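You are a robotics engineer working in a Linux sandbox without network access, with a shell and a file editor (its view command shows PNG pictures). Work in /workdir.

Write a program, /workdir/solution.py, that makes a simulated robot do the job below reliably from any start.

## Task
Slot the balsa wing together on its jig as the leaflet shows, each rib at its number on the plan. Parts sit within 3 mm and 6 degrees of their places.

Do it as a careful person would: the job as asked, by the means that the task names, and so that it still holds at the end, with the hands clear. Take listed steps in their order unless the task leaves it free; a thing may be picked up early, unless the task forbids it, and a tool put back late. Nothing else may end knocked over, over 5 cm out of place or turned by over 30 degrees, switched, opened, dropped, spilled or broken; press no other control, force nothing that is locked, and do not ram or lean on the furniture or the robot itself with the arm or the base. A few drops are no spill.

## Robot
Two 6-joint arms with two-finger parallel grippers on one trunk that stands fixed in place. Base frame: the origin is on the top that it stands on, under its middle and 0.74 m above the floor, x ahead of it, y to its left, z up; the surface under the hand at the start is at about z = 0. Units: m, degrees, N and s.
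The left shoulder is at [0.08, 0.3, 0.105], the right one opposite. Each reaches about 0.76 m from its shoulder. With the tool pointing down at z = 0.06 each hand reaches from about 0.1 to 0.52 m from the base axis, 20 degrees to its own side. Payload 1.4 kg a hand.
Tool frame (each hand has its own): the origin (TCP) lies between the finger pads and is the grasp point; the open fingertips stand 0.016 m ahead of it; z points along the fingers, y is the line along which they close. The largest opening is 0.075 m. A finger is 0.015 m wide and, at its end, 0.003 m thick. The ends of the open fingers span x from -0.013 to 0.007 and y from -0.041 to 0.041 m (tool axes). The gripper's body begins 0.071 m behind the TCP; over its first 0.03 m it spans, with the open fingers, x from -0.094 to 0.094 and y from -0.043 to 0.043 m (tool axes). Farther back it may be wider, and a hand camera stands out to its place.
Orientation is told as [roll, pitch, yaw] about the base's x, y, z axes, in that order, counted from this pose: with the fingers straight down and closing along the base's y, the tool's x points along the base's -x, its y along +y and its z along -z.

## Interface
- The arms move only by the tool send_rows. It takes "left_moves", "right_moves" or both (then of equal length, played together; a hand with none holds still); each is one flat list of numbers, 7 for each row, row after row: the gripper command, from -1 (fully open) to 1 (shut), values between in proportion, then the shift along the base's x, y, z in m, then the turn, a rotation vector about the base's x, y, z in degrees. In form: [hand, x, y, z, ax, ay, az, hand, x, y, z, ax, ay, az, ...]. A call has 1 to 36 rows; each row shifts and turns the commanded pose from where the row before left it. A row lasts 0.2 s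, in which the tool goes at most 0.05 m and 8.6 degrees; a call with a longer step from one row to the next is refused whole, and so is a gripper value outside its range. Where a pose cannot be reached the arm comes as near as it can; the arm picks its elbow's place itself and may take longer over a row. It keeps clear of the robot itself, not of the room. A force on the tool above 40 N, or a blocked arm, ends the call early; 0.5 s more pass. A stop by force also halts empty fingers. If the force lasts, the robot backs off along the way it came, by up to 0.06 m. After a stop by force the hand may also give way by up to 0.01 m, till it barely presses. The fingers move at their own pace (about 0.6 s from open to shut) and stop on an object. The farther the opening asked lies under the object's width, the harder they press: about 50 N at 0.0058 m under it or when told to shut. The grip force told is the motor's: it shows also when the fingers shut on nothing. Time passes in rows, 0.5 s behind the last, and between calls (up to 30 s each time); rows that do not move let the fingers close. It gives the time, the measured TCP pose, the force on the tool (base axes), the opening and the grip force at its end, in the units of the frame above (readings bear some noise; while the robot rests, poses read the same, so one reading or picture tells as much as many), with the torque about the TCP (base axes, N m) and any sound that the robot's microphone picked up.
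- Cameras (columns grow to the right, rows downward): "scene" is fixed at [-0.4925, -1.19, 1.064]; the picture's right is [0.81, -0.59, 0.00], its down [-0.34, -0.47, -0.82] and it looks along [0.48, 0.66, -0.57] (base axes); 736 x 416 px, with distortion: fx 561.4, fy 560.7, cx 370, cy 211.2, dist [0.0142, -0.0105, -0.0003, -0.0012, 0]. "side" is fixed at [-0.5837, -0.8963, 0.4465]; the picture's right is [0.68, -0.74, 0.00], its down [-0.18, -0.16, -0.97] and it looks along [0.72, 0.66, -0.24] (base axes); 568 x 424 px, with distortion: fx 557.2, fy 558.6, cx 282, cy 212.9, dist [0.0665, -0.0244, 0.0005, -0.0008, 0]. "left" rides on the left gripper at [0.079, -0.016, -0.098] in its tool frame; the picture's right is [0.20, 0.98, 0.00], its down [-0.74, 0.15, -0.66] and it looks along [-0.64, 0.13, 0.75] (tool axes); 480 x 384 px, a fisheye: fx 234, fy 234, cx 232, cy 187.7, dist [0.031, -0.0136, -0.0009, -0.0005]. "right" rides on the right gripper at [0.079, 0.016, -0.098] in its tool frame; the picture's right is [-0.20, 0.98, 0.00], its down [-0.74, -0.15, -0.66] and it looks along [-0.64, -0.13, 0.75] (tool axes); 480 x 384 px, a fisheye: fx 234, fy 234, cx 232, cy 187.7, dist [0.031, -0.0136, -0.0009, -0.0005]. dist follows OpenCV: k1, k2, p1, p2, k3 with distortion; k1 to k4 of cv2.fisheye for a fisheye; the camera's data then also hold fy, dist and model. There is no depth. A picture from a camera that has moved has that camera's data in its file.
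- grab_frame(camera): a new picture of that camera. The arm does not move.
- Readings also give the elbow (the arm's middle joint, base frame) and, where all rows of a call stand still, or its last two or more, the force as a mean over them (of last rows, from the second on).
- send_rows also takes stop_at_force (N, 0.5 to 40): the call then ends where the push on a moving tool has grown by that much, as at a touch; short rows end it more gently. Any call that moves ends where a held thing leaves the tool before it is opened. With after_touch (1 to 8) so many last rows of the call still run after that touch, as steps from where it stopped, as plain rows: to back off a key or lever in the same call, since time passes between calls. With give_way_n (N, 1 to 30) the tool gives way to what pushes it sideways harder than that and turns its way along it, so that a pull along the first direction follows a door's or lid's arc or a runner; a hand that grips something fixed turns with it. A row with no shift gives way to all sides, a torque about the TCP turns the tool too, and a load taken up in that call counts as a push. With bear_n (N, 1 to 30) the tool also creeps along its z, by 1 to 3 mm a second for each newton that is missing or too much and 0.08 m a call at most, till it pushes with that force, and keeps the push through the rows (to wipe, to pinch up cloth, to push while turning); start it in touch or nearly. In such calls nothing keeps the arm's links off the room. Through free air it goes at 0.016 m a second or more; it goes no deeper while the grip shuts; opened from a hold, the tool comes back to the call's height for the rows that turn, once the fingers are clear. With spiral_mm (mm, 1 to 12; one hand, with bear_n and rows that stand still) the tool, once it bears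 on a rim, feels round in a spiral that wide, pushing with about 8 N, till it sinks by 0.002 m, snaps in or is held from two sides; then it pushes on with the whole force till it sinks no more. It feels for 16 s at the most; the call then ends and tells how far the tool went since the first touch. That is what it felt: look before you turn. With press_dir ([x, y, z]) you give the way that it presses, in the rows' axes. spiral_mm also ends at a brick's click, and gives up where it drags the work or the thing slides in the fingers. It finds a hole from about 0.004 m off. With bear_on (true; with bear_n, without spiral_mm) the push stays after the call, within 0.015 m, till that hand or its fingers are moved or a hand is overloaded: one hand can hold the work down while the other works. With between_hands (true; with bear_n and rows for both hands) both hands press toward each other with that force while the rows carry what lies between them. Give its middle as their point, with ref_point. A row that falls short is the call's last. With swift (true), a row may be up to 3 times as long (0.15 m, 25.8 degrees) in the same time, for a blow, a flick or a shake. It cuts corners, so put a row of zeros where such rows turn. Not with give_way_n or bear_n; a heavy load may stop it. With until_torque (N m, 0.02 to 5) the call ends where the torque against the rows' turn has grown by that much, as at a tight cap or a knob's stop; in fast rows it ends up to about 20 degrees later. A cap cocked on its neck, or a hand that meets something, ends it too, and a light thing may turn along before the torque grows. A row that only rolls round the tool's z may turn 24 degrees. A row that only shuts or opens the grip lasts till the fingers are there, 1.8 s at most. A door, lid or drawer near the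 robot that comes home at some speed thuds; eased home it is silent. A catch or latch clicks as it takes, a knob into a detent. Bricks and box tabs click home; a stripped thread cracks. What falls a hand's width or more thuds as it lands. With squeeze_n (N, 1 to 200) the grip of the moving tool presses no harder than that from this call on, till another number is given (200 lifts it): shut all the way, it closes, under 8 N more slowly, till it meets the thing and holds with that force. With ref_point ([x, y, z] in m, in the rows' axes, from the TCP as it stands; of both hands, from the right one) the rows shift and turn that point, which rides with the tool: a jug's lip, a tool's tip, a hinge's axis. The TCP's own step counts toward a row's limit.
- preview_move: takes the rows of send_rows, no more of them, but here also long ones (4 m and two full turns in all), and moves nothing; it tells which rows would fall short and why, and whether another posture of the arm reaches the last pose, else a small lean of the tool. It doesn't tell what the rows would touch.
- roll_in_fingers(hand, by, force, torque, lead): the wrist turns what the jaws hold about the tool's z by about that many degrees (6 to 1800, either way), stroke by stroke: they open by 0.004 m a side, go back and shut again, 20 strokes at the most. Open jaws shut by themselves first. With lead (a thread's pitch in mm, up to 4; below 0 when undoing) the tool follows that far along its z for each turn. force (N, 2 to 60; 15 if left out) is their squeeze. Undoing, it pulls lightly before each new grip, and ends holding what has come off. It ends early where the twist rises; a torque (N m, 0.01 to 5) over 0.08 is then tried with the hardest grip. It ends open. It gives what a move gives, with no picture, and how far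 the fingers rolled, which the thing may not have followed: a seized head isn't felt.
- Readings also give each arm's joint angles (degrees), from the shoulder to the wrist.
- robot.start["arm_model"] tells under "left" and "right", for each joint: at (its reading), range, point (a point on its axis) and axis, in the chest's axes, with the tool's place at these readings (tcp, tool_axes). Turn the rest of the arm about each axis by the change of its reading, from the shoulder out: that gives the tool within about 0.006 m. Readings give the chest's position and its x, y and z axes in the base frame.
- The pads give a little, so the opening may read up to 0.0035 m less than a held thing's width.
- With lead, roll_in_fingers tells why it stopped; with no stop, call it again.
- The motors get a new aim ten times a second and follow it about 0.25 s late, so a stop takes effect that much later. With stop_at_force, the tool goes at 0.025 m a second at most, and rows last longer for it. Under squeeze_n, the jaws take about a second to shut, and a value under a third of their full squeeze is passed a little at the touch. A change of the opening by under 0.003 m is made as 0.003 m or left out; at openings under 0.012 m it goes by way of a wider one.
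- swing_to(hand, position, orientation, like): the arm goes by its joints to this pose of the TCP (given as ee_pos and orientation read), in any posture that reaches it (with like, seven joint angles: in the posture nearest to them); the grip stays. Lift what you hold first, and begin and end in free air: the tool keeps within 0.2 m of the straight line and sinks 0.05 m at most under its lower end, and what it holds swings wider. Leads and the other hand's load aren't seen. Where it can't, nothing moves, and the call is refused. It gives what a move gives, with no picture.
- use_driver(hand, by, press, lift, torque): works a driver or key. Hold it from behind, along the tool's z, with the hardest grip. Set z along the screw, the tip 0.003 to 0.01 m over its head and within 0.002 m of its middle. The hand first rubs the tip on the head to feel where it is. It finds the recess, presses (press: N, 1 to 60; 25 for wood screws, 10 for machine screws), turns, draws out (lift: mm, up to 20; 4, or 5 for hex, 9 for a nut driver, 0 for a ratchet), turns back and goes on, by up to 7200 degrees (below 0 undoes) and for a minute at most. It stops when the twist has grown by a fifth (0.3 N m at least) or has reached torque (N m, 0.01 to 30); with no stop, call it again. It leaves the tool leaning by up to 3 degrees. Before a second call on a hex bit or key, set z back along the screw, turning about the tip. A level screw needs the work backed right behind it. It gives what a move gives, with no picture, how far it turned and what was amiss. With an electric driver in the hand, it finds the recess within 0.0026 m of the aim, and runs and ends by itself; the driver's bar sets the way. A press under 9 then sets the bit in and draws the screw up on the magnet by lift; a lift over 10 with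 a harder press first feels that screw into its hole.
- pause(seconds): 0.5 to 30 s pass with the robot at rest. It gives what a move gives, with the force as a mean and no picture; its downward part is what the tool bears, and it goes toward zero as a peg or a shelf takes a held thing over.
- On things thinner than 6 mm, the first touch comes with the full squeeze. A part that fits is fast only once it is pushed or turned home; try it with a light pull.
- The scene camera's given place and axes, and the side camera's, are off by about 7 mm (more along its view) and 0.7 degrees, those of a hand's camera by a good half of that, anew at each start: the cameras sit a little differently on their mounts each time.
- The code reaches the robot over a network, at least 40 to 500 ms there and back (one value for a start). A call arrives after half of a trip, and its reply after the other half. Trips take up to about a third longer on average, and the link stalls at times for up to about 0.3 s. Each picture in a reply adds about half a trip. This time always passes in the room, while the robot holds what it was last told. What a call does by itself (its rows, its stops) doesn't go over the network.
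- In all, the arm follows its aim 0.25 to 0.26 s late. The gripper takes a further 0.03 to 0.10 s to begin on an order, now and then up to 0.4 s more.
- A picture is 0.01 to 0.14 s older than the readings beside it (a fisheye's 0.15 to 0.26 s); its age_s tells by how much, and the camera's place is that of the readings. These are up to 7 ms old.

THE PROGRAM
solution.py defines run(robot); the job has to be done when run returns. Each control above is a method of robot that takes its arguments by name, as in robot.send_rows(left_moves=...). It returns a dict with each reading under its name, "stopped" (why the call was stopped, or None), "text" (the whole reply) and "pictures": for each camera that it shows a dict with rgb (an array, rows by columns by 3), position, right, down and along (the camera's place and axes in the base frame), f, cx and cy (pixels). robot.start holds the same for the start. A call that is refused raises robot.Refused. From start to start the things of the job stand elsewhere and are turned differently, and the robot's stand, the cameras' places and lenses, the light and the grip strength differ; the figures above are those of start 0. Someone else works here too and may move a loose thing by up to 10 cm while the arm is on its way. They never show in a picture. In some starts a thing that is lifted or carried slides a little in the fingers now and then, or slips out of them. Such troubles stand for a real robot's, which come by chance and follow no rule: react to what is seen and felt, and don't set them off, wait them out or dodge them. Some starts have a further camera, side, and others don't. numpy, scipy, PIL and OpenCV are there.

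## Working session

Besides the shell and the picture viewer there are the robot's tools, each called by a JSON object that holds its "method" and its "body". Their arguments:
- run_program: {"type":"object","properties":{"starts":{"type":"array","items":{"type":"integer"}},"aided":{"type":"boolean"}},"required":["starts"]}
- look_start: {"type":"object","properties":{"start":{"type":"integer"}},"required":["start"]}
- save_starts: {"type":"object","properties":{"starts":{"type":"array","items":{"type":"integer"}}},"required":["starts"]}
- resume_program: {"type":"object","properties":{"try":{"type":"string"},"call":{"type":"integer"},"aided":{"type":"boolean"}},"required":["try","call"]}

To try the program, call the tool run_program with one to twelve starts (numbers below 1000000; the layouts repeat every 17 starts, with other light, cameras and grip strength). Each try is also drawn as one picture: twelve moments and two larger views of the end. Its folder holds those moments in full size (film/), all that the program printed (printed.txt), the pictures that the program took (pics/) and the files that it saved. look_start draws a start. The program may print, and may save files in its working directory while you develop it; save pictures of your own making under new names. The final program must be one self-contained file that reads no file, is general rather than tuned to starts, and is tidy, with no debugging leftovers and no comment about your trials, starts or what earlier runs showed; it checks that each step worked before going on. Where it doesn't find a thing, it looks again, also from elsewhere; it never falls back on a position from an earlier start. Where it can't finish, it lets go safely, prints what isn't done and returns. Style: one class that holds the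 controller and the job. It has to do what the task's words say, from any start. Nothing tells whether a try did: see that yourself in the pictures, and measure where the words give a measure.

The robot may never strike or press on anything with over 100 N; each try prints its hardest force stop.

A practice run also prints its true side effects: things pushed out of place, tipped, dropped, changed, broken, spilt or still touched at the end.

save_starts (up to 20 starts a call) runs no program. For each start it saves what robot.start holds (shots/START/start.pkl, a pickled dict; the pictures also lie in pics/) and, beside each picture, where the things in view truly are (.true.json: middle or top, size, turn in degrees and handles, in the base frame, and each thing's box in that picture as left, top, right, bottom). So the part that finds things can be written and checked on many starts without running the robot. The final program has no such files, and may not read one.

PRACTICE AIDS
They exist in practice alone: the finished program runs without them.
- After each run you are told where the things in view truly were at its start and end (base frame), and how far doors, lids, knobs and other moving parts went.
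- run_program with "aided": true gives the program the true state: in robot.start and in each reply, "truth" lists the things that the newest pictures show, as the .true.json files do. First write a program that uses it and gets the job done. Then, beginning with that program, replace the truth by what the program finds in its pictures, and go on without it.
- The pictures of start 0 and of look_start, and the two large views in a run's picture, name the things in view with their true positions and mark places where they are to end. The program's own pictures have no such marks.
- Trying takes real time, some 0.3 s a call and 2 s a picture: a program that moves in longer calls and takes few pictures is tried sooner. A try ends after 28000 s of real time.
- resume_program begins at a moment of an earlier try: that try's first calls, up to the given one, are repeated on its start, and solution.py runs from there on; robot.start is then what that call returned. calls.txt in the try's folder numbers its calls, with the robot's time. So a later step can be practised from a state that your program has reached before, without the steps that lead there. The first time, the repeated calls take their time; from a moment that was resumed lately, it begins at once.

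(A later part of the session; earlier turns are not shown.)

```bash
cd /workdir && sed -n '421,900p' src/d_builder.py
```

```text
    def try_part(self, views, name, frame):
        """Fit a part to views from a rough pose, and score the fit; a stick is tried either way round."""
        part, views = self.parts[name], self.best_views(views, name, frame)
        frame = fit_wood(views[:4], part.shape, frame, part_doubt(part, (20, 5, 6), (0.3, 3, 3)))
        trials = [self.try_place(views[:2], {name: np.eye(4)}, frame, part_doubt(part, (3, 1.5, 1.5), (1, 1, 1)))]
        if name in STICKS and trials[0].match > 0.25:
            first, middle, slides = trials.pop().frame, shift(*part.shape.middle), np.arange(-48, 49) * MM
            for frame in (first, first @ middle @ turn(yaw=180) @ inverse(middle)):
                scores = sum(slide_scores(view, edge_marks(view, self.sketch(view, {name: frame}), name, view.clear),
                                          inverse(view.camera) @ frame, slides) for view in views[:2])
                self.say('   cand slide', slides[scores.argmax()] / MM, scores.max().round(1), np.median(scores).round(1))
                frame = frame @ shift(y=slides[scores.argmax()])
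                trials.append(self.try_place(views[:2], {name: np.eye(4)}, frame, doubt(1.5, 0.7)))
        for trial in trials:
            bare = np.concatenate([[1]] + [fit.bare for fit in trial.fits])
            trial.score = trial.size * (trial.match - 0.25) - bare.sum() / 5
            trial.good = trial.match > 0.33 and trial.size > 30 and bare.mean() * part.length < 16 * MM
            self.say('   cand', name, round(trial.score, 1), (trial.frame[:3, 3] * 1e3).round(), round(np.arctan2(trial.frame[1, 0], trial.frame[0, 0]) / DEG), round(trial.match, 2), round(trial.size), bare.sum(), len(bare))
        return [trial for trial in trials if trial.good]

    def spot(self, name, views):
        """Seek a part in the wood that no other part explains: where it is believed to be, or else all over."""
        part, grid, all_over = self.parts[name], self.coarse_grid, name not in self.things
        if not all_over:
            self.forget(name)
        guesses = [self.last_seen[name]] if name in self.last_seen else []
        bed = cv2.morphologyEx(self.heights(), cv2.MORPH_CLOSE, np.ones((41, 41), np.uint8))
        chart = self.chart(views, self.height_at(bed, grid.places) + part.shape.middle[2])
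        if all_over:
            guesses += [self.where("jig") @ part.seat] * len(guesses)
            guesses += [shift(z=np.percentile(self.height_at(bed, apply(frame, part.shape.corners)), 70)) @ frame
                        for frame in likely_places([(part.shape, np.eye(4))], *chart, grid, [0], 5)]
        trials = [trial for frame in guesses for trial in self.try_part(views, name, frame)]
        if trials:
            best = max(trials, key=lambda trial: trial.score)
            self.believe(name, None, best.frame, part_doubt(part, (1.5, 1, 1), (1, 0.7, 0.7)))
        return bool(trials)

    def find(self, name, views=()):
        """Seek a part in the views at hand and then all over the table, and make sure of it by a look of its own."""
        for attempt in range(5):
            if views and self.spot(name, views) and self.spot(name, [self.look(self.inspect(name)), *views]):
                return
            views = [view for hand in HANDS for view in self.sweep(hand, attempt)]
        raise LookupError(f"the {name} isn't to be seen")

    def survey(self):
        views = []
        for hand in HANDS:
            self.calibrate(hand)
            views += self.sweep(hand)
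        for rack in reversed(RACKS):
            views += self.find_rack(rack, views)
        for name in reversed(ORDER):
            if name not in self.things:
                self.find(name, views)

    # ---- choosing a grip

    def clashes(self, tools, gap, heights):
        """How deep (mm) the gripper would dig into what stands on the table at each of these poses."""
        hull = np.vstack([shape.samples["point"][::2] + [0, side * gap / 2, 0] for side, shape in self.fingers.items()])
        hull = np.vstack([hull[hull[:, 2] > -15 * MM], GRIPPER_BODY])
        points = hull @ np.swapaxes(tools[..., :3, :3], -1, -2) + tools[..., None, :3, 3]
        return (self.height_at(heights, points) - points[..., 2]).max(-1).clip(0) / MM

    def gap_for(self, name, tool, openings):
        """The gap with the widest of these openings round a part that its neighbours leave room for."""
        gaps, heights = np.add(self.parts[name].width, openings), self.obstacles(name)
        return min(gaps, key=lambda gap: self.clashes(tool, gap, heights) - gap / (10 * MM))

    def grip_costs(self, name, frames, heights, opening):
        """The cost of each hand and grip (the last two axes) for a part at each of these poses."""
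        part = self.parts[name]
        tools = (np.array(frames)[:, None] @ part.grips).reshape(-1, 4, 4)
        high = tools.copy()
        high[:, 2, 3] += np.repeat([HEADROOM - apply(frame, part.shape.corners)[:, 2].min() for frame in frames],
                                   len(part.grips))
        clashes = self.clashes(tools, part.width + opening, heights)
        costs = np.array([self.effort(hand, tools) + self.effort(hand, high) + clashes for hand in HANDS])
        return np.swapaxes(costs.reshape(2, len(frames), -1), 0, 1) + part.costs / 2

    def rests(self, name, heights):
        """Level, free places on the jig's board or just behind it where a part can be set down."""
        shape, jig = self.shapes[name], self.where("jig")
        near, found = cv2.dilate(heights, np.ones((21, 21), np.uint8)), []
        for x, y, yaw in product((-33, 20, 70, 175), range(-120, 121, 40), range(0, 360, 30)):
            frame = jig @ shift(x * MM, y * MM) @ turn(yaw=yaw) @ shift(*-shape.middle[:2])
            level = self.height_at(heights, apply(frame, 0.4 * shape.corners + 0.6 * shape.middle)).min()
            points = apply(frame, shape.samples["point"])
            if self.height_at(near, points).max() < level + MM and apply(inverse(jig), points)[:, 0].max() < 0.23:
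                found.append(shift(z=level) @ frame)
        return found

    def plan(self, name):
        """A hand and a grip for a part, and where to set it down if no grip takes it to its seat in one go."""
        part, heights = self.parts[name], self.obstacles(name)
        here = self.grip_costs(name, [self.where(name)], heights, OPENINGS[0])[0]
        there = self.grip_costs(name, [self.where("jig") @ part.seat @ part.way[-1]], heights, 0)[0]
        there[:, part.askew] = np.inf
        costs, rest = here + there, None
        if costs.min() > DETOUR:
            rests = self.rests(name, heights)
            between = self.grip_costs(name, rests, heights, OPENINGS[0])
            totals = (here + between).min((1, 2)) + (between + there).min((1, 2)) + DETOUR
            if totals.min() < costs.min():
                costs, rest = here + between[totals.argmin()], rests[totals.argmin()]
        if costs.min() > 30:
            raise LookupError(f"no grip reaches the {name}")
        hand, grip = np.unravel_index(costs.argmin(), costs.shape)
        self.say('plan', name, HANDS[hand], 'grip', grip, round(costs.min(), 1), 'direct', round((here + there).min(), 1), None if rest is None else (rest[:3, 3] * 1e3, round(np.arctan2(rest[1, 0], rest[0, 0]) / DEG)))
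        return HANDS[hand], part.grips[grip], rest

    # ---- handling a part

    def watch(self, hand, name):
        """Look, and make sure of a part; it may have slid in the fingers or been moved."""
        held = self.things[name].parent == hand
        change = part_doubt(self.parts[name], *(SLIDE if held else SHOVE))
        self.loosen(name, change / 25)
        view = self.look(hand)
        for share in (1, 9, 0):
            if self.shows(view, name):
                return view
            self.loosen(name, share * change)
            self.track(self.track(view))
        if not held:
            self.forget(name)
        raise RuntimeError(f"the {name} isn't where it was")

    def steer(self, hand, name, aim, tolerance):
        """Settle, look and correct till the fingertips, and the line that they pinch, lie close to aim()."""
        arm, line = self.arms[hand], np.array([[-0.07, 0, FINGERTIP], [0.07, 0, FINGERTIP]])
        for gain in (0.8, 0.6, 0.5, 0.4, 0.4):
            tool = aim()
            self.settle(hand, tool)
            if self.bearing(hand) > 12:
                raise RuntimeError(f"the {hand} hand has come down on something")
            arm.trim += gain * (base_step(self.read_tool(hand), arm.command) - arm.trim).clip(-TRIM_STEP, TRIM_STEP)
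            self.watch(hand, name)
            self.say('   steer', mmdeg(base_step(tool, self.where(hand))), 'aim', mmdeg(base_step(tool, aim())), 'trim', mmdeg(arm.trim))
            if norm(apply(tool, line) - apply(aim(), line)).max() > 25 * MM:
                raise RuntimeError(f"the {name} has moved")
            miss = norm((apply(self.where(hand), line) - apply(aim(), line)) * [1, 1, 0.6]).max()
            if miss < tolerance:
                break
        if miss > 2.5 * tolerance:
            raise RuntimeError(f"the {hand} hand doesn't get to where the {name} needs it")

    def holds(self, hand, name):
        return self.arms[hand].gap == 0 and abs(self.reading[f"{hand}_finger_gap"] - self.parts[name].width) < \
            1.8 * MM + 0.1 * self.parts[name].width

    def grasp(self, hand, name, grip):
        arm, part = self.arms[hand], self.parts[name]
        arm.gap = self.gap_for(name, self.where(name) @ grip, OPENINGS)
        self.travel(hand, self.where(name) @ grip)
        self.steer(hand, name, lambda: self.raised(hand, self.where(name) @ grip), 5 * MM)
        self.steer(hand, name, lambda: self.where(name) @ grip, 1.6 * MM)
        frame = self.where(name, hand)
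        arm.gap = 0
        self.send(hand, [], rest=6, squeeze_n=SQUEEZE)
        self.say('   gap', self.reading[hand + '_finger_gap'] / MM)
        if not self.holds(hand, name):
            self.forget(name)
            raise RuntimeError(f"the fingers haven't got the {name}")
        across = frame[:3, part.across]
        twist = np.cross(across, [0, np.sign(across[1]), 0])
        frame = moved(shift(z=FINGERTIP), np.r_[0, 0, 0, twist]) @ shift(z=-FINGERTIP) @ frame
        frame[1, 3] = 0
        self.believe(name, hand, frame, part_doubt(part, (0.7, 0.3, 0.5), (0.5 + abs(twist[0]) / DEG / 2, 0.3, 0.3)))

    def lift(self, hand, name):
        tool = self.where(hand)
        self.send(hand, self.commands_for(hand, [shift(z=z * MM) @ tool for z in range(2, 22, 3)], 0.5), rest=0)
        self.move(hand, self.raised(hand, tool), speed=0.5, rest=0)
        if not self.holds(hand, name):
            raise RuntimeError(f"the {name} has left the fingers")

    def follow(self, hand, name, descent, level, wiggle=0):
        """Go to a level on a held part's way and learn from the sideways lag. Gives the height and the lag."""
        reach, rows = self.parts[name].length / 2, 32 if wiggle else 6
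        tools = np.array(descent.way[::-1]) @ inverse(self.things[name].frame)
        steps = base_step(np.broadcast_to(tools[0], tools.shape), tools)

        def on_way(height):
            step = np.array([np.interp(height, steps[:, 2], column) for column in steps.T])
            return np.r_[step[:2], height, step[3:]] + descent.probe

        phases = np.linspace(0, np.pi, rows)[:, None]
        sways = wiggle * (2 * np.sin(phases)).clip(0, 1) * np.sin(phases * [10, 8, 0, 0, 0, 6]) * [1, 1, 0, 0, 0, 1.5 / reach]
        path = [moved(tools[0], on_way(height) + descent.lean + sway)
                for height, sway in zip(np.interp(range(rows), [-1, 2], [descent.level, level]), sways)]
        self.send(hand, self.commands_for(hand, path, (np.arange(rows)[::-1] / 4).clip(0, 0.6)), rest=0)
        step = base_step(tools[0], self.where(hand))
        lag = on_way(max(level, step[2] - MM)) - step
        descent.level, descent.lean = level, (descent.lean + 0.5 * lag).clip(-LEAN, LEAN)
        self.say('     down', round(level / MM, 1), mmdeg(step), 'lean', mmdeg(descent.lean)[[0, 1, 5]], 'W' * bool(wiggle), self.bearing(hand))
        return step[2], norm(lag[:2]) + abs(lag[5]) * reach

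    def sink(self, hand, name, descent, height):
        """Let a held part down a little at a time till it bears on something. Gives the height at which it does."""
        stalls = 0
        while stalls < (1 if height < MM else 2 if self.bearing(hand) > 3.5 else 4) and height > -3 * MM:
            earlier = height
            height = self.follow(hand, name, descent, height - (3.3 + 1.5 * stalls) * MM)[0]
            stalls = stalls + 1 if earlier - height < 0.6 * MM or self.bearing(hand) > 7 else 0
        return height

    def work_in(self, hand, name, descent, height):
        """Wiggle a part under a light push, so that its notches find their mates, and let it down farther."""
        return self.sink(hand, name, descent, self.follow(hand, name, descent, height - 2 * MM, 2.2 * MM)[0])

    def ease(self, hand, name, descent, height):
        """Take the push off a part that is down. A plain stick is then slid up to the root stop."""
        self.follow(hand, name, descent, height - 0.5 * MM)
        if self.parts[name].plain and self.near_seat(name) and height < 4 * MM:
            tool, rootward = self.where(hand), self.where("jig")[:3, 1]
            path = [pose(rootward * far * MM) @ tool for far in (1, 2, 3, 4, 5, 6, 7, 8, 9, 9, 9)]
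            self.send(hand, self.commands_for(hand, path, 0.5), rest=0)
            self.say('   slid', mmdeg(base_step(tool, self.where(hand))), self.reading[hand + '_contact_force'])

    def lower(self, hand, name, way, attempts):
        """Bring a held part down along its way. Where it stays on a rim: lift it, look, and try a little aside."""
        part, random = self.parts[name], np.random.default_rng(int(self.reading["time_s"]))

        def start():
            return way[0] @ inverse(self.things[name].frame)

        self.travel(hand, start())
        self.loosen(name, part_doubt(part, (3, 0, 0.3), (0, 0.3, 0)))
        before = self.things[name].frame
        self.watch(hand, name)
        self.say('   held', mmdeg(own_step(before, self.things[name].frame)))
        self.steer(hand, name, start, 2 * MM)
        descent = Record(way=way, level=way[0][2, 3] - way[-1][2, 3], lean=np.zeros(6), probe=np.zeros(6))
        for attempt in range(1, attempts + 1):
            for _ in range(3):
                height, lag = self.follow(hand, name, descent, descent.level - 0.7 * MM)
                if lag < 0.9 * MM:
                    break
            height = self.sink(hand, name, descent, height)
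            if attempts > 1 and height > 1.2 * MM:
                height = self.work_in(hand, name, descent, height)
            self.say('   lowered', round(height / MM, 1), 'probe', mmdeg(descent.probe)[[0, 1, 5]], 'part', mmdeg(own_step(way[-1], self.where(name))), 'in hand', mmdeg(own_step(before, self.things[name].frame)))
            if height < (1.8 + 0.7 * attempt) * MM or attempt == attempts:
                break
            descent.lean /= 2
            self.follow(hand, name, descent, height + 4.5 * MM)
            self.loosen(name, part_doubt(part, (0.3, 0, 0.3), (0, 0.7, 0)))
            self.watch(hand, name)
            descent.probe = random.normal(size=6) * [1, 1, 0, 0, 0, 2 / part.length] * 0.2 * MM * attempt
        self.ease(hand, name, descent, height)

    def press_home(self, hand, name):
        """Work in a part that was pinched where it stuck on its way into the seat."""
        way = self.where("jig") @ self.parts[name].seat @ self.parts[name].way
        height = self.where(hand)[2, 3] - (way[-1] @ inverse(self.things[name].frame))[2, 3]
        descent = Record(way=way, level=height, lean=np.zeros(6), probe=np.zeros(6))
        self.ease(hand, name, descent, self.work_in(hand, name, descent, height))

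    def give_up_hold(self, hand, name):
        """Set the fingers to open a little, for the next part may be close, and expect the part to settle."""
        part, frame = self.parts[name], self.where(name, "jig")
        if self.near_seat(name) and norm(own_step(part.seat @ part.way[-1], frame)[[part.across, 2]]) < 3 * MM:
            frame = part.seat
        tilts = 1 + part.width / (6 * MM), 7 * MM / part.length / DEG, 0.5
        self.believe(name, "jig", frame, part_doubt(part, (2, 1, 1.5), tilts))
        self.arms[hand].gap = self.gap_for(name, self.where(hand), OPENINGS[1:] if name != "tip block" else [3 * MM])

    def release(self, hand, name):
        """Take the strain off the arm, open, and draw the fingers out along their length."""
        tool = self.where(hand)
        self.send(hand, self.commands_for(hand, [tool]), rest=0)
        self.give_up_hold(hand, name)
        self.send(hand, [], rest=3)
        self.move(hand, tool @ shift(z=-20 * MM), speed=0.15, rest=0)
        self.move(hand, self.raised(hand, self.where(hand)), rest=0)

    def recover(self, hand):
        """After trouble: let go of what is in its notches or isn't truly held, rise, and come to rest in free air."""
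        arm = self.arms[hand]
        for name in self.carried_by(hand):
            if self.near_seat(name, 8 * MM):
                self.give_up_hold(hand, name)
            elif not self.holds(hand, name):
                self.forget(name)
        if arm.gap == 0 and not self.carried_by(hand):
            arm.gap = min(FULL_GAP, self.reading[f"{hand}_finger_gap"] + OPENINGS[0])
        for _ in range(3):
            try:
                self.send(hand, [], rest=3)
                self.move(hand, self.raised(hand, self.where(hand)), speed=0.3)
                self.settle(hand, shift(z=15 * MM) @ self.in_lane(hand, self.raised(hand, self.where(hand))))
                arm.command = moved(self.read_tool(hand), arm.trim)
                return
            except self.troubles as trouble:
                print(trouble)

    def near_seat(self, name, limit=14 * MM):
        part = self.parts[name]
        return name in self.things and norm(apply(self.where(name, "jig") - part.seat, part.shape.corners)).max() < limit

    def seated(self, name):
        """Whether a part lies in its seat; close to it, the notches rule out what a view leaves open sideways."""
        part, middle = self.parts[name], shift(*self.shapes[name].middle)
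        if part.plain and self.where(name, "jig")[1, 1] < 0:
            self.believe(name, None, self.where(name) @ middle @ turn(yaw=180) @ inverse(middle), doubt(1, 0.5))
        frame, slopes = self.relate(name, "jig")
        step, covariance, guided = own_step(part.seat, frame), slopes @ self.covariance @ slopes.T, [part.across, 5]
        notched = step - covariance[:, guided] @ np.linalg.solve(covariance[np.ix_(guided, guided)], step[guided])
        free, notched = (norm(s[:3] + np.cross(s[3:], part.shape.corners)).max() for s in (step, notched))
        self.say('state', name, mmdeg(step), round(free / MM, 1), round(notched / MM, 1), 'truth', self.truly(name))
        return free < 6 * MM and min(free, notched) < 2.6 * MM

    def carry(self, hand, name, rest):
        """Take a held part to its seat, or to a rest; after trouble, once more if it is still held."""
        part = self.parts[name]
        for last in (False, True):
            try:
                if rest is None:
                    return self.lower(hand, name, self.where("jig") @ part.seat @ part.way, 6)
                return self.lower(hand, name, [shift(z=8 * MM) @ rest, rest], 1)
            except self.troubles as trouble:
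                self.say('TROUBLE', trouble)
                self.recover(hand)
                if last or not self.carried_by(hand):
                    raise

    def put_down(self, hand):
        """Set what a hand still holds on the nearest free place."""
        for name in self.carried_by(hand):
            tools = np.array(self.rests(name, self.obstacles(name))) @ inverse(self.things[name].frame)
            tool = tools[(self.effort(hand, tools) + norm(tools[:, :3, 3] - self.where(hand)[:3, 3])).argmin()]
            self.travel(hand, tool)
            for height in np.arange(20, -5, -3) * MM:
                self.move(hand, shift(z=height) @ tool, speed=0.2, rest=0)
                if self.bearing(hand) > 4:
                    break
            self.release(hand, name)

    def check(self, name):
        """Look at a part; where it is near its seat but doesn't seem to be in it, look from elsewhere too."""
        self.watch(self.inspect(name), name)
        if self.near_seat(name) and not self.seated(name):
            self.watch(self.inspect(name, afresh=True), name)

    def fit(self, name):
        """Bring a part into its seat from wherever it is, unless a look shows it there."""
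        pressed = False
        for _ in range(10):
            try:
                for hand in HANDS:
                    self.put_down(hand)
                if name not in self.things:
                    self.find(name)
                if self.things[name].parent == "jig" or self.near_seat(name):
                    self.check(name)
                if self.seated(name):
                    self.believe(name, "jig", self.parts[name].seat, part_doubt(self.parts[name], *PLAY))
                    return
                built_in = any(map(self.near_seat, ORDER[ORDER.index(name) + 1:]))
                pressed = self.near_seat(name) and name != "tip block" and (built_in or not pressed)
                hand, grip, rest = self.plan(name)
                self.grasp(hand, name, grip)
                if pressed:
                    self.press_home(hand, name)
                else:
                    self.lift(hand, name)
                    self.carry(hand, name, rest)
                self.release(hand, name)
            except self.troubles as trouble:
                self.say('TROUBLE', trouble)
                print(trouble)
                for hand in HANDS:
                    if not self.arms[hand].parked:
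                        self.recover(hand)
        raise LookupError(f"the {name} doesn't go into its seat")

    def run(self):
        """Fit the parts in the leaflet's order, and go over them all once more."""
        left_to_do = list(ORDER)
        try:
            self.survey()
            while left_to_do:
                self.fit(left_to_do[0])
                left_to_do.pop(0)
            for name in ORDER[:-1]:
                self.fit(name)
            print("The wing is slotted together.")
        except (LookupError, *self.troubles) as trouble:
            print(f"Not done, for {trouble}. Left to fit: {', '.join(left_to_do) or 'nothing'}.")
        for hand in HANDS:
            try:
                self.put_down(hand)
                self.park(hand)
            except self.troubles as trouble:
                print(trouble)


def mmdeg(s): return np.asarray(s) / np.repeat([MM, DEG], 3)


def run(robot):
    WingBuilder(robot).run()
```

```bash
cd /workdir && cat src/a_geometry.py && cat src/b_shapes.py
```

```text
"""Slots the balsa wing together on its jig.

The hand cameras' pictures are compared with drawings of the jig, the racks and
the parts. One Kalman filter turns these fits into the places of all things and
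the errors of the arms. Each part is picked, steered over its place by sight,
lowered, let go and checked before the next one is begun.

Lengths are in metres, except in the shapes' outlines and where marked with MM.
"""
from itertools import product
from types import SimpleNamespace as Record

import cv2
import numpy as np
from scipy.optimize import linear_sum_assignment
from scipy.spatial import ConvexHull
from scipy.spatial.transform import Rotation

MM = 1e-3
DEG = np.pi / 180
HANDS = ("left", "right")
DOWN = np.diag([-1.0, 1.0, -1.0, 1.0])


# ---------------------------------------------------------------- geometry

def norm(vectors):
    return np.linalg.norm(vectors, axis=-1)


def unit(vectors):
    return vectors / (norm(vectors)[..., None] + 1e-15)


def skew(v):
    return np.array([[0, -v[2], v[1]], [v[2], 0, -v[0]], [-v[1], v[0], 0]])


def pose(place=(0, 0, 0), axes=np.eye(3)):
    frame = np.eye(4)
    frame[:3, :3], frame[:3, 3] = axes, place
    return frame


def pose_from_axes(place, axes):
    u, _, v = np.linalg.svd(np.transpose(axes))
    return pose(place, u @ v)


def shift(x=0.0, y=0.0, z=0.0):
    return pose((x, y, z))


def turn(roll=0.0, pitch=0.0, yaw=0.0):
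    return pose(axes=Rotation.from_euler("xyz", [roll, pitch, yaw], degrees=True).as_matrix())


def inverse(frame):
    return pose(-frame[:3, :3].T @ frame[:3, 3], frame[:3, :3].T)


def apply(frame, points):
    return np.asarray(points) @ frame[:3, :3].T + frame[:3, 3]


def nudged(frame, step):
    """The frame after a shift and a rotation vector in its own axes."""
    return frame @ pose(step[:3], Rotation.from_rotvec(step[3:]).as_matrix())


def own_step(old, new):
    """The step, in its own axes, that takes one frame to another."""
    change = inverse(old) @ new
    return np.r_[change[:3, 3], Rotation.from_matrix(change[:3, :3]).as_rotvec()]


def moved(frame, step):
    """The frame after a shift and a rotation vector in its parent's axes."""
    return pose(frame[:3, 3] + step[:3], Rotation.from_rotvec(step[3:]).as_matrix() @ frame[:3, :3])


def base_step(old, new):
    """The steps, in the parent's axes, that take frames to others."""
    spin = Rotation.from_matrix(new[..., :3, :3] @ np.swapaxes(old[..., :3, :3], -1, -2))
    return np.concatenate([new[..., :3, 3] - old[..., :3, 3], spin.as_rotvec()], -1)


def adjoint(frame):
    axes = frame[:3, :3]
    return np.block([[axes, skew(frame[:3, 3]) @ axes], [np.zeros((3, 3)), axes]])


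def doubt(millimetres, degrees):
    """The covariance of a pose from its spreads along and about its axes."""
    return np.diag(np.r_[np.ones(3) * millimetres * MM, np.ones(3) * degrees * DEG] ** 2)


def spread(counts):
    """For runs of these lengths: each element's run and its index within it."""
    run = np.repeat(np.arange(len(counts)), counts)
    return run, np.arange(len(run)) - np.repeat(np.cumsum(counts) - counts, counts)


# -------------------------------------------------------------- kinematics

def make_chain(start, hand):
    model = start["arm_model"][hand]
    chest = pose_from_axes(start["chest position"], start["chest axes"])
    real = norm(model["axis"]) > 0.5
    return Record(home=np.radians(model["at"])[real], limits=np.radians(model["range"])[real].T,
                  points=apply(chest, model["point"])[real],
                  axes=unit(np.array(model["axis"])[real] @ chest[:3, :3].T),
                  tool=chest @ pose_from_axes(model["tcp"], model["tool_axes"]))


def forward(chain, joints):
    """Tool poses and their Jacobians (base axes) for one or many sets of joint angles."""
    frame = np.broadcast_to(np.eye(4), joints.shape[:-1] + (4, 4))
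    points, axes = [], []
    for point, axis, angle in zip(chain.points, chain.axes, (joints - chain.home).T):
        points.append(frame[..., :3, :3] @ point + frame[..., :3, 3])
        axes.append(frame[..., :3, :3] @ axis)
        screw = np.zeros((4, 4))
        screw[:3, :3], screw[:3, 3] = skew(axis), skew(point) @ axis
        angle = np.asarray(angle)[..., None, None]
        frame = frame @ (np.eye(4) + np.sin(angle) * screw + (1 - np.cos(angle)) * (screw @ screw))
    frame = frame @ chain.tool
    points, axes = np.stack(points, -1), np.stack(axes, -1)
    return frame, np.concatenate([np.cross(axes, frame[..., :3, 3:] - points, axis=-2), axes], -2)


def backward(chain, tools):
    """Joint angles for one or many tool poses, and whether they get there; they may lie a little past the limits."""
    joints = np.broadcast_to(chain.home, tools.shape[:-2] + (6,)).copy()
    weight, excess = np.repeat([1, 0.2], 3), np.array([10, 10, 0, 10, 0, 10]) * DEG
    away = tools[..., :3, 3] - chain.points[0]
    joints[..., 0] = np.arctan2(away[..., 1], away[..., 0]) * chain.axes[0, 2]
    frames, slopes = forward(chain, joints)
    joints[..., 5] += (base_step(frames, tools)[..., 3:] * slopes[..., 3:, 5]).sum(-1)
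    for _ in range(25):
        frames, slopes = forward(chain, joints)
        miss = base_step(frames, tools) * weight
        if abs(miss).max() < 1e-6:
            break
        slopes = np.swapaxes(slopes, -1, -2) * weight
        step = np.linalg.solve(slopes @ np.swapaxes(slopes, -1, -2) + 1e-5 * np.eye(6), slopes @ miss[..., None])
        step = step[..., 0] / np.maximum(1, abs(step).max(-2) / 0.4)
        joints = np.clip(joints + step, chain.limits[0] - excess, chain.limits[1] + excess)
    return joints, norm(miss) < 1e-4


def within_reach(chain, tools):
    """These poses, or the nearest that keep every joint off its limits."""
    return forward(chain, backward(chain, tools)[0].clip(chain.limits[0] + 2 * DEG, chain.limits[1] - 2 * DEG))[0]


# ------------------------------------------------------------------ shapes

COLOURS = dict(mat=(0.50, 0.50, 0.50), paper=(1.0, 1.0, 1.0), board=(0.45, 0.30, 0.20),
               blue=(0.27, 0.46, 0.72), steel=(0.68, 0.68, 0.66), rack=(0.30, 0.30, 0.31),
               balsa=(1.05, 0.90, 0.62), ply=(0.98, 0.74, 0.48), beech=(0.95, 0.72, 0.45),
               walnut=(0.60, 0.39, 0.28), cedar=(0.86, 0.49, 0.33), finger=(0.26, 0.26, 0.26))
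BOARD = 12
REAR = 46
SWEEP = 0.1125
STATIONS = range(160, -161, -40)
POSTS = (140, -100)
PINS = [(94.85 + SWEEP * y, y) for y in (100, -140)]
FINGERTIP = 16 * MM


def ring(u, v, radius, count):
    return [(u + radius * np.cos(a), v + radius * np.sin(a)) for a in np.arange(count) * 2 * np.pi / count]


def notch(at, half, rim, floor, chamfer=1.5):
    """A chamfered notch of an outline; half is negative where the outline runs backward."""
    wide, knee = half + np.sign(half) * chamfer, rim + np.sign(floor - rim) * chamfer
    return [(at - wide, rim), (at - half, knee), (at - half, floor),
            (at + half, floor), (at + half, knee), (at + wide, rim)]


def loft(colour, *pairs):
    """A solid between two loops; further pairs of loops are holes through it."""
    return Record(colour=colour, sides=colour, pairs=pairs)


def prism(colour, axis, span, *loops):
    return loft(colour, *[[np.insert(np.array(loop, float), axis, end, 1) for end in span] for loop in loops])


def box(colour, x, y, z):
    return prism(colour, 2, z, [(x[0], y[0]), (x[1], y[0]), (x[1], y[1]), (x[0], y[1])])


def make_shape(solids, lines=()):
    """Faces, edges and sample points of solids. Lines (start, end, half spacing) are printed on the first one."""
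    loops, colours, edges = [], [], []
    for solid in solids:
        cap, hull = len(loops), ConvexHull(np.vstack(solid.pairs[0])).equations
        for hole, pair in enumerate(solid.pairs):
            low, high = np.array(pair, float) * MM
            if (np.cross(low, np.roll(low, -1, 0)).sum(0) @ (high - low).mean(0) > 0) == bool(hole):
                low, high = low[::-1], high[::-1]
            if not hole:
                loops += [low[::-1], high]
                colours += [COLOURS[solid.colour]] * 2
            first = len(loops)
            for i in range(len(low)):
                loops.append(np.array([low[i - 1], low[i], high[i], high[i - 1]]))
                recess = -(hull @ [*loops[-1].mean(0) / MM, 1]).max()
                colours.append(np.multiply(COLOURS[solid.sides], max(1 - 0.11 * recess, 0.55)))
                edges += [(low[i - 1], low[i], (cap, first + i), 0), (high[i - 1], high[i], (cap + 1, first + i), 0),
                          (low[i], high[i], (first + i, first + (i + 1) % len(low)), 0)]
    edges += [(np.array(a) * MM, np.array(b) * MM, (1, 1), half * MM) for a, b, half in lines]
    starts, ends, faces, halves = map(np.array, zip(*edges))
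    normals = np.array([unit(np.cross(p - p[0], np.roll(p, -1, 0) - p[0]).sum(0)) for p in loops])
    runs, lengths, printed = ends - starts, norm(ends - starts), faces[:, 0] == faces[:, 1]
    shape = Record(loops=loops, normals=normals, centres=np.array([p.mean(0) for p in loops]), corners=starts,
                   middle=(starts.min(0) + starts.max(0)) / 2, colours=np.array(colours))

    counts = np.ceil(lengths / (6 * MM)).astype(int) * ~printed
    edge, index = spread(counts)
    share = ((index[:, None] + [0, 1]) / counts[edge, None])[..., None]
    shape.pieces, shape.piece_faces = starts[edge, None] * (1 - share) + ends[edge, None] * share, faces[edge]

    counts = np.ceil(lengths / np.where(lengths > 30 * MM, 4 * MM, 2 * MM) - 0.3).astype(int).clip(1)
    edge, index = spread(counts)
    along = runs[edge] / (counts[edge, None] + 0.4)
    shape.sample_faces = faces[edge]
    shape.sharp = ((normals[faces[:, 0]] * normals[faces[:, 1]]).sum(1) < 0.85)[edge]
    shape.samples = dict(point=starts[edge] + along * (index[:, None] + 0.7), along=along, printed=printed[edge],
                         across=np.cross(unit(along), [0, 0, 1]) * halves[edge, None],
                         stretch=edge * 20 + index // 10)
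    return shape


def jig_shape():
    board = box("paper", (-59.75, 135.35), (-211.5, 191.7), (0, BOARD))
    board.sides = "board"
    solids = [board, box("blue", (-37.9, 61.9), (168.7, 179.8), (BOARD, BOARD + 22)),
              box("blue", (2, 27.9), (-202.9, -194.8), (BOARD, BOARD + 5.9))]
    for y, (x, gap) in product(POSTS, ((0, 2.8), (REAR, 2.3))):
        post = ((gap, 0), (9, 0), (9, 8.1), (gap + 1.5, 8.1), (gap, 6.6))
        solids.append(box("steel", (x - gap, x + gap), (y - 1.5, y + 1.5), (BOARD, BOARD + 3.5)))
        solids += [prism("blue", 1, (y - 5, y + 5), [(x + side * u, BOARD + v) for u, v in post]) for side in (-1, 1)]
    for pin in PINS:
        rings = [[(*p, BOARD + z) for p in ring(*pin, radius, 12)] for z, radius in ((0, 2.5), (9, 2.5), (11, 1.5))]
        solids += [loft("steel", rings[:2]), loft("steel", rings[1:])]
    lines = [((-37, y, BOARD), (86 + SWEEP * y, y, BOARD), 1.55) for y in STATIONS[:-1]]
    lines += [((x, 167, BOARD), (x, -160, BOARD), half) for x, half in ((0, 2.55), (REAR, 2.05), (-31.28, 4.05))]
    lines += [((x + 160 * SWEEP, 160, BOARD), (x - 160 * SWEEP, -160, BOARD), 0) for x in (81.84, 104.02)]
    return make_shape(solids, lines)


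def rib_rack_shape():
    ends = [-149] + [33 * slot + side for slot in range(-4, 5) for side in (-1.9, 1.9)] + [149]
    rails = [box("blue", (x - 4.7, x + 4.7), y, (6, 13.5)) for x in (-20, 60) for y in zip(ends[::2], ends[1::2])]
    return make_shape([box("rack", (-38, 71.5), (-148.5, 148.5), (0, 6))] + rails)


def stick_rack_shape():
    solids = [box("rack", (74, 94), (-97.2, 87.2), (0, 3.6))]
    for y in (95, -105):
        solids.append(box("rack", (-13.8, 182), (y - 7.8, y + 7.8), (0, 12)))
        for (x, gap), side in product(((0, 3), (32, 2.5), (64, 4.5), (98, 3.5)), (-1, 1)):
            solids.append(box("blue", (x + side * gap, x + side * (gap + 5.6)), (y - 5.8, y + 5.8), (12, 15.6)))
    return make_shape(solids)


def spar_shape(colour, width, height, floor):
    outline = [(-175, 0)] + [p for y in sorted(POSTS) for p in notch(y, 1.8, 0, 4)] + [(168, 0), (168, height)]
    outline += [p for y in STATIONS for p in notch(y, -1.75, height, floor)] + [(-175, height)]
    return make_shape([prism(colour, 0, (-width / 2, width / 2), outline)])


def trailing_edge_shape():
    outline = [(104, -162), (104, 168), (81.85, 168)]
    for y in STATIONS:
        outline += [(81.85, y + 2.2), (87.75, y + 2.2), (87.75, max(y - 2.2, -161.9)), (81.85, y - 2.2)]
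    outline = [(x + SWEEP * y, y) for x, y in outline[:-1]]
    flat = inverse(TRAILING_EDGE)[:2]
    loops = [np.array(loop) @ flat[:, :2].T + flat[:, 3] / MM for loop in [outline] + [ring(*p, 2.8, 8) for p in PINS]]
    return make_shape([prism("balsa", 2, (0, 7.1), *loops)])


def rib_tail(number):
    return 109.5 - 4.5 * number


def rib_shape(number):
    tail = rib_tail(number)
    outline = [(-38, 4.5), (-35, 0)] + notch(0, 2.8, 0, 7.2) + notch(REAR, 2.4, 0, 5.8) + [(tail, 0)]
    outline += [(tail * share, z) for share, z in ((1, 7), (0.8, 12.2), (0.6, 16.7), (0.4, 20.5), (0.2, 23.2))]
    outline += notch(0, -3.35, 24, 16.3, 1.7)
    outline += [(-12, 22.7), (-20, 19.7), (-26.9, 15), (-26.9, 3.3), (-35.5, 3.3), (-35.5, 8), (-38, 8)]
    return make_shape([prism("ply", 1, (-1.5, 1.5), outline, ring(-14.7, 9.9, 3.3, 8), ring(33.9, 9.9, 3.3, 8))])


def tip_shape():
    outline = [(-36.5, 15)]
    for x, half in ((0, 3), (REAR, 2.5)):
        outline += [(x - half, 15), (x - half, 1.9), (x + half, 1.9), (x + half, 15)]
    outline += [(85, 15), (83.5, 10.5), (78, -0.3), (60.1, -10.2), (36.8, -15.2), (12.4, -16.2), (-9.9, -13.3),
                (-24.9, -6.4), (-34.7, 4.6)]
    return make_shape([prism("balsa", 2, (0, 16), outline)])


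def finger_shape(side):
    """One finger in the tool's axes, with the gripper shut."""
    stations = ((16, -5.9, -0.1, 2.92), (-11.1, -29.3, 0.63, 7.72), (-53.3, -68.7, 3.73, 25.4), (-61, -90, 3.73, 25.4))
    loops = [[(x, side * y, z) for x, y in ((6.5, inner), (6.5, outer), (far, outer), (far, inner))]
             for z, far, inner, outer in stations]
    return make_shape([loft("finger", pair) for pair in zip(loops, loops[1:])])


TRAILING_EDGE = shift(93 * MM) @ turn(yaw=-np.arctan(SWEEP) / DEG)
STICKS = ("main spar", "rear spar", "trailing edge", "dowel", "top spar")
RIBS = tuple(f"rib {number}" for number in range(1, 10))
ORDER = STICKS[:3] + RIBS + ("tip block",) + STICKS[3:]
RIB_SLOTS = [shift(0, 33 * MM * slot, 6 * MM) for slot in range(-4, 5)]
STICK_BERTHS = [shift(x * MM, y * MM, 12 * MM) for x, y in ((0, 0), (32, 0), (150.4, -5.1), (64, -8), (98, -8))]
RACKS = {"stick rack": dict(zip(STICKS, STICK_BERTHS)), "rib rack": dict(zip(RIBS, RIB_SLOTS))}


def make_part(shape, seat, width, holds, way, plain=False):
    """A part with its seat on the jig, the ways to hold it and the way into its seat.

    It is pinched across its width at one of the holds (best first), each a place along it and the fingertips' height
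    above its foot. The way lists its poses in the seat's axes, beginning in free air. A plain stick goes in either
    way round, and only the root stop tells its place lengthwise.
    """
    size = np.ptp(shape.corners, axis=0)
    along, grips, costs, askew = int(size.argmax()), [], [], []
    for (place, height), flip, pitch, roll in product(holds, (0, 180), range(-40, 41, 10),
                                                      (0, -18, 18) if width > 25 else (0,)):
        tip = np.eye(3)[along] * place + [0, 0, height + 8 * abs(np.sin(pitch * DEG)) * (height < 6)]
        grips.append(pose(tip * MM) @ turn(roll, pitch, flip - 90 * along) @ DOWN @ shift(3 * MM, 0, -FINGERTIP))
        costs.append(25 * ((place - holds[0][0]) * MM / size.max()) ** 2 + (pitch / 20) ** 2 + abs(roll) / 3)
        askew.append(roll != 0)
    return Record(shape=shape, seat=shift(z=BOARD * MM) @ seat, width=width * MM, length=size.max(), along=along,
                  across=1 - along, grips=np.array(grips), costs=np.array(costs), askew=np.array(askew), way=way,
                  plain=plain)


def make_parts():
    def way(*places):
        return [shift(0, y * MM, z * MM) for y, z in places]

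    def bays(height):
        return [(y, height) for y in (-20, 20, -60, 60)]

    dowel = make_shape([prism("beech", 1, (-162, 168), ring(0, 4, 3.97, 16))])
    top_spar = make_shape([box("cedar", (-2.95, 2.95), (-162, 168), (0, 8))])
    past_stop = way((-5, 16), (1, 11), (0.8, 3), (0, 0))
    heel_first = [frame @ shift(y=-16.2 * MM) @ turn(roll=17) @ shift(y=16.2 * MM)
                  for frame in way((-0.5, 17), (0.6, 7), (1.2, 0))]
    nose_first = [shift(z=z * MM) @ turn(pitch=pitch) for z, pitch in ((19, -1.5), (4, -1.5), (0, 0))]
    parts = {
        "main spar": make_part(spar_shape("walnut", 5, 14.1, 7.1), shift(), 5, bays(4), past_stop),
        "rear spar": make_part(spar_shape("balsa", 4, 11.1, 5.5), shift(REAR * MM), 4, bays(3), past_stop),
        "trailing edge": make_part(trailing_edge_shape(), TRAILING_EDGE, 22, bays(1.8), way((0, 16), (0, 0))),
        "tip block": make_part(tip_shape(), shift(y=-178 * MM), 31, [(21, 9)], heel_first),
        "dowel": make_part(dowel, shift(-31.25 * MM, 0, 3.3 * MM), 8, bays(0), way((-4, 18), (-3.5, 0)), plain=True),
        "top spar": make_part(top_spar, shift(z=16.3 * MM), 6, bays(1), way((-4, 14), (-3.5, 0)), plain=True)}
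    for number, (name, y) in enumerate(zip(RIBS, STATIONS), 1):
        holds = [(21, 10), (rib_tail(number) - 30, 6)]
        parts[name] = make_part(rib_shape(number), shift(y=y * MM), 3, holds[:1 + (number == 1)], nose_first)
    return parts


def part_doubt(part, millimetres, degrees):
    """Like doubt, with the axes named in this order: along the part, across it, up."""
    order = [part.along, part.across, 2]
    return doubt(np.array(millimetres)[order], np.array(degrees)[order])
```

```bash
cd /workdir && cat dev/debug.py && cat tools/t18.py && cat tools/ed.py && cat mk && cat dev/stub.py
```

```text
"""Development wrapper: logs, snapshots, truth comparison."""
import os; os.environ['OMP_NUM_THREADS']='1'; os.environ['OPENBLAS_NUM_THREADS']='1'
import sys,pickle,copy,time,traceback,glob
import numpy as np, cv2
cv2.setNumThreads(1)
try:
    from threadpoolctl import threadpool_limits; threadpool_limits(1)
except Exception: pass
import wing
from wing import *
np.set_printoptions(precision=2,suppress=True,linewidth=220,legacy='1.25')
STATIC=('robot','parts','shapes','fingers','fine_grid','coarse_grid','out','hull','troubles')
import __main__
if not hasattr(__main__,'Refused'): __main__.Refused=ValueError
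def mmdeg(s): return np.asarray(s)/np.repeat([MM,DEG],3)
class Tap:
    def __init__(s,r): s.r=r; s.start=r.start; s.Refused=r.Refused; s.n=0; s.truth={}; s.f=open('log.pkl','wb'); s.note('start',{},r.start)
    def note(s,k,a,r):
        for t in r.get('truth') or []: s.truth[t['name']]=t
        r=dict(r)
        if k!='start' and r.get('pictures'): r['pictures']={c:{**p,'rgb':None} for c,p in r['pictures'].items()}
        s.dump(dict(kind=k,n=s.n,args=a,r=r))
    def dump(s,e): pickle.dump(e,s.f); s.f.flush()
    def __getattr__(s,k):
        def f(**a):
            s.n+=1; r=getattr(s.r,k)(**a); s.note(k,a,r); return r
        return f
def snapshot(b):
    d={k:v for k,v in b.__dict__.items() if k not in STATIC and k not in('arms','views')}
    d['reading']={k:v for k,v in d['reading'].items() if k!='pictures'}
    d['arms']={h:{k:v for k,v in a.__dict__.items() if k!='lens'} for h,a in b.arms.items()}
    d['blur']={h:getattr(a.lens,'blur',None) for h,a in b.arms.items()}
    return copy.deepcopy(d)
def restore(b,d):
    d=copy.deepcopy(d)
    for h,a in d.pop('arms').items(): b.arms[h].__dict__.update(a)
    for h,x in d.pop('blur').items():
        if x: b.arms[h].lens.blur=x
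    b.__dict__.update(d)
def entries(run,start='*'):
    d=glob.glob(f'/workdir/runs/{run:03d}_start{start}')[0]; out=[]
    with open(d+'/log.pkl','rb') as f:
        while True:
            try: e=pickle.load(f)
            except Exception: break
            e['dir']=d; out.append(e)
    files=sorted((f for f in glob.glob(d+'/pics/*.png') if not os.path.basename(f).startswith('000_')),key=lambda f:int(os.path.basename(f).split('_')[0]))
    g=[e for e in out if e['kind']=='grab_frame']
    for e,f in zip(g,files[len(files)-len(g):] if len(files)>=len(g) else files): e['file']=f
    return out
def withpic(e):
    r=dict(e['r'])
    if e['kind']=='grab_frame':
        c=e['args']['camera']; r['pictures']={c:{**r['pictures'][c],'rgb':cv2.imread(e['file'])[...,::-1].copy()}}
    return r
class Replay:
    Refused=ValueError
    def __init__(s,run,start='*'): s.E=entries(run,start); s.start=s.E[0]['r']; s.calls={e['n']:e for e in s.E if e['kind'] not in('start','snap')}; s.snaps={e['n']:e['d'] for e in s.E if e['kind']=='snap'}; s.n=0; s.truth={}
    def dump(s,e): pass
    def __getattr__(s,k):
        def f(**a):
            s.n+=1
            if s.n not in s.calls or s.calls[s.n]['kind']!=k: raise EOFError(f'replay diverged at {s.n} {k}')
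            r=withpic(s.calls[s.n])
            for t in r.get('truth') or []: s.truth[t['name']]=t
            return r
        return f
NUM='one two three four five six seven eight nine'.split()
TRUE={'main spar':'main spar','rear spar':'rear spar','trailing edge':'trailing edge strip','dowel':'leading edge dowel','top spar':'top spar','tip block':'wing tip block',**{f'rib {i+1}':f'number {n} rib' for i,n in enumerate(NUM)}}
def short(n): return ''.join(w[:2] for w in n.split())
class Dbg(WingBuilder):
    out=None
    def say(s,*a): print(f'[{s.robot.n}]',*a,file=s.out or sys.stdout,flush=True)
    def look(s,hand,*a,**k):
        s.robot.dump(dict(kind='snap',n=s.robot.n,d=snapshot(s)))
        v=super().look(hand,*a,**k)
        s.say('  look',hand[0],' '.join(f"{short(n)}:{f.match*100:.0f}/{f.size:.0f}"+(f"s{f.surprise:.0f}" if f.surprise>3 else '')+('' if f.good else '!') for n,f in v.fits.items() if f))
        return v
    def vs_truth(s,name):
        t=s.robot.truth.get(TRUE[name])
        if not t or name not in s.things: return None
        c=s.shapes[name].corners; return (apply(s.where(name),(c.min(0)+c.max(0))/2)-t['centre'])/MM
    def truly(s,name):
        t=s.robot.truth.get(TRUE[name])
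        if not t: return None
        c=apply(s.parts[name].seat,s.shapes[name].corners); y=-0.0105+0.1*(s.where('jig')[1,3]>0.04)
        return (np.array(t['centre'])-(c.min(0)+c.max(0))/2-[0.271,y,0])/MM,t['yaw'],t['tilt'],t['foot_top_z']
def overlay(b,v,rgb,k=2,trial=()):
    d=b.sketch(v,trial); L=cv2.resize(d.labels.astype(np.float32),None,fx=k/2,fy=k/2,interpolation=cv2.INTER_NEAREST)
    im=cv2.resize(np.ascontiguousarray(rgb[:v.lens.rows]),None,fx=k,fy=k,interpolation=cv2.INTER_CUBIC)
    for n in d.placed:
        m=edge_marks(v,d,n,v.lens.inside if n in b.fingers else v.clear)
        if not m: continue
        T=d.placed[n][1]; off,q,_=edge_candidates(v,m,T,2); h=(q/(1+(off/.7)**2)**2).max(1)
        for p,x in zip(in_picture(v.lens,m,T)[0],h): cv2.circle(im,tuple(int(a) for a in((p+.5)*k-.5)*16),7*k,(0,255,0) if x>.5 else (255,255,0) if x>.15 else (255,0,0),-1,cv2.LINE_AA,4)
    return np.ascontiguousarray(im[::-1,::-1])
def go(robot,job=None,resume=None,cls=Dbg):
    t=time.process_time(); w=time.time()
    if resume:
        old=Replay(*resume[:2]); now=robot.start
        class P:
            start=old.start; Refused=robot.Refused
            def __getattr__(s,k): return getattr(robot,k)
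        b=cls(Tap(P())); restore(b,old.snaps[resume[2]]); b.robot.n=resume[2]
    else: b=cls(Tap(robot))
    b.out=open('dbg.txt','w')
    try: (job or cls.run)(b)
    except Exception as e: print("EXC",repr(e)); traceback.print_exc(file=b.out)
    b.robot.dump(dict(kind='snap',n=b.robot.n,d=snapshot(b)))
    print('calls',b.robot.n,'sim',b.reading['time_s'],'cpu',round(time.process_time()-t),'wall',round(time.time()-w)); b.out.close()
def at(run,start,n,R=None):
    """The builder just before the look that is call n, and that look."""
    R=R or Replay(run,start); b=Dbg(R); restore(b,R.snaps[n-1]); R.n=n-1; e=R.calls[n]; h=e['args']['camera']
    return b,h,withpic(e)['pictures'][h]['rgb']
# dry run of the handling code with an ideal robot and no vision
import sys,re; sys.path[:0]=['/workdir/dev','/workdir/tools']
from debug import *
run,st,n=int(sys.argv[1]),sys.argv[2],int(sys.argv[3])
R=Replay(run,st); b,h,_=at(0,0,n,R); b.out=open('/tmp/o.txt','w')
class Fake:
    Refused=ValueError; n=0; truth={}; rows=0
    def __init__(s): s.cmd={h:b.arms[h].command.copy() for h in HANDS}; s.r=dict(b.reading); s.r['text']=''; s.far=0
    def dump(s,e): pass
    def send_rows(s,**a):
        s.n+=1
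        for h in HANDS:
            for r in np.array(a.get(h+'_moves',[])).reshape(-1,7):
                assert norm(r[1:4])<=.05 and norm(r[4:])<=8.6 and abs(r[0])<=1,r
                s.cmd[h]=moved(s.cmd[h],r[1:]*np.repeat([1,DEG],3)); s.rows+=1
                s.r[h+'_finger_gap']=(1-r[0])/2*.075 if r[0]<1 else b.parts[s.name].width-.0005
            s.r[h+'_ee_pos']=s.cmd[h][:3,3]; s.r[h+'_orientation']=Rotation.from_matrix((s.cmd[h]@DOWN)[:3,:3]).as_euler('xyz',degrees=True); s.r[h+'_contact_force']=[0,0,0]
        return dict(s.r)
b.robot=F=Fake(); b.watch=lambda *a:None; b.troubles=(RuntimeError,); b.sink=lambda h,n,d,z:b.follow(h,n,d,0)[0]; b.lower0=b.lower
for name in ORDER:
    F.name=name; t=time.process_time(); n0,r0=F.n,F.rows
    b.fit(name); print(name,F.n-n0,F.rows-r0,round(time.process_time()-t,1),end='; ')
b.out.close(); os.system("echo; grep -E 'plan|TROU' /tmp/o.txt")
import re
def sub(path,old,new,count=1):
    s=open(path).read(); assert s.count(old)>=1,('missing',old[:70]); assert count!=1 or s.count(old)==1,('multiple',old[:70])
    open(path,'w').write(s.replace(old,new))
def defn(path,name,new):
    """Replace a function or method (empty text deletes it)."""
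    s=open(path).read(); m=re.search(r'^( *)def '+name+r'\(',s,re.M); assert m,name
    ind=len(m.group(1)); e=re.search(r'\n\n+(?= {0,%d}\S)'%ind,s[m.start():]); end=m.start()+e.start() if e else len(s.rstrip())
    if not new.strip(): s=s[:m.start()]+s[m.start()+e.end():]
    else: s=s[:m.start()]+new.strip('\n')+s[end:]
    open(path,'w').write(s)
A,B,C,D=['/workdir/src/'+n for n in('a_geometry.py','b_shapes.py','c_vision.py','d_builder.py')]
#!/bin/sh
cd /workdir && cat src/[a-z]_*.py > dev/wing.py
import sys; sys.path.insert(0,'/workdir/dev')
from debug import *
def run(robot): go(robot)
```

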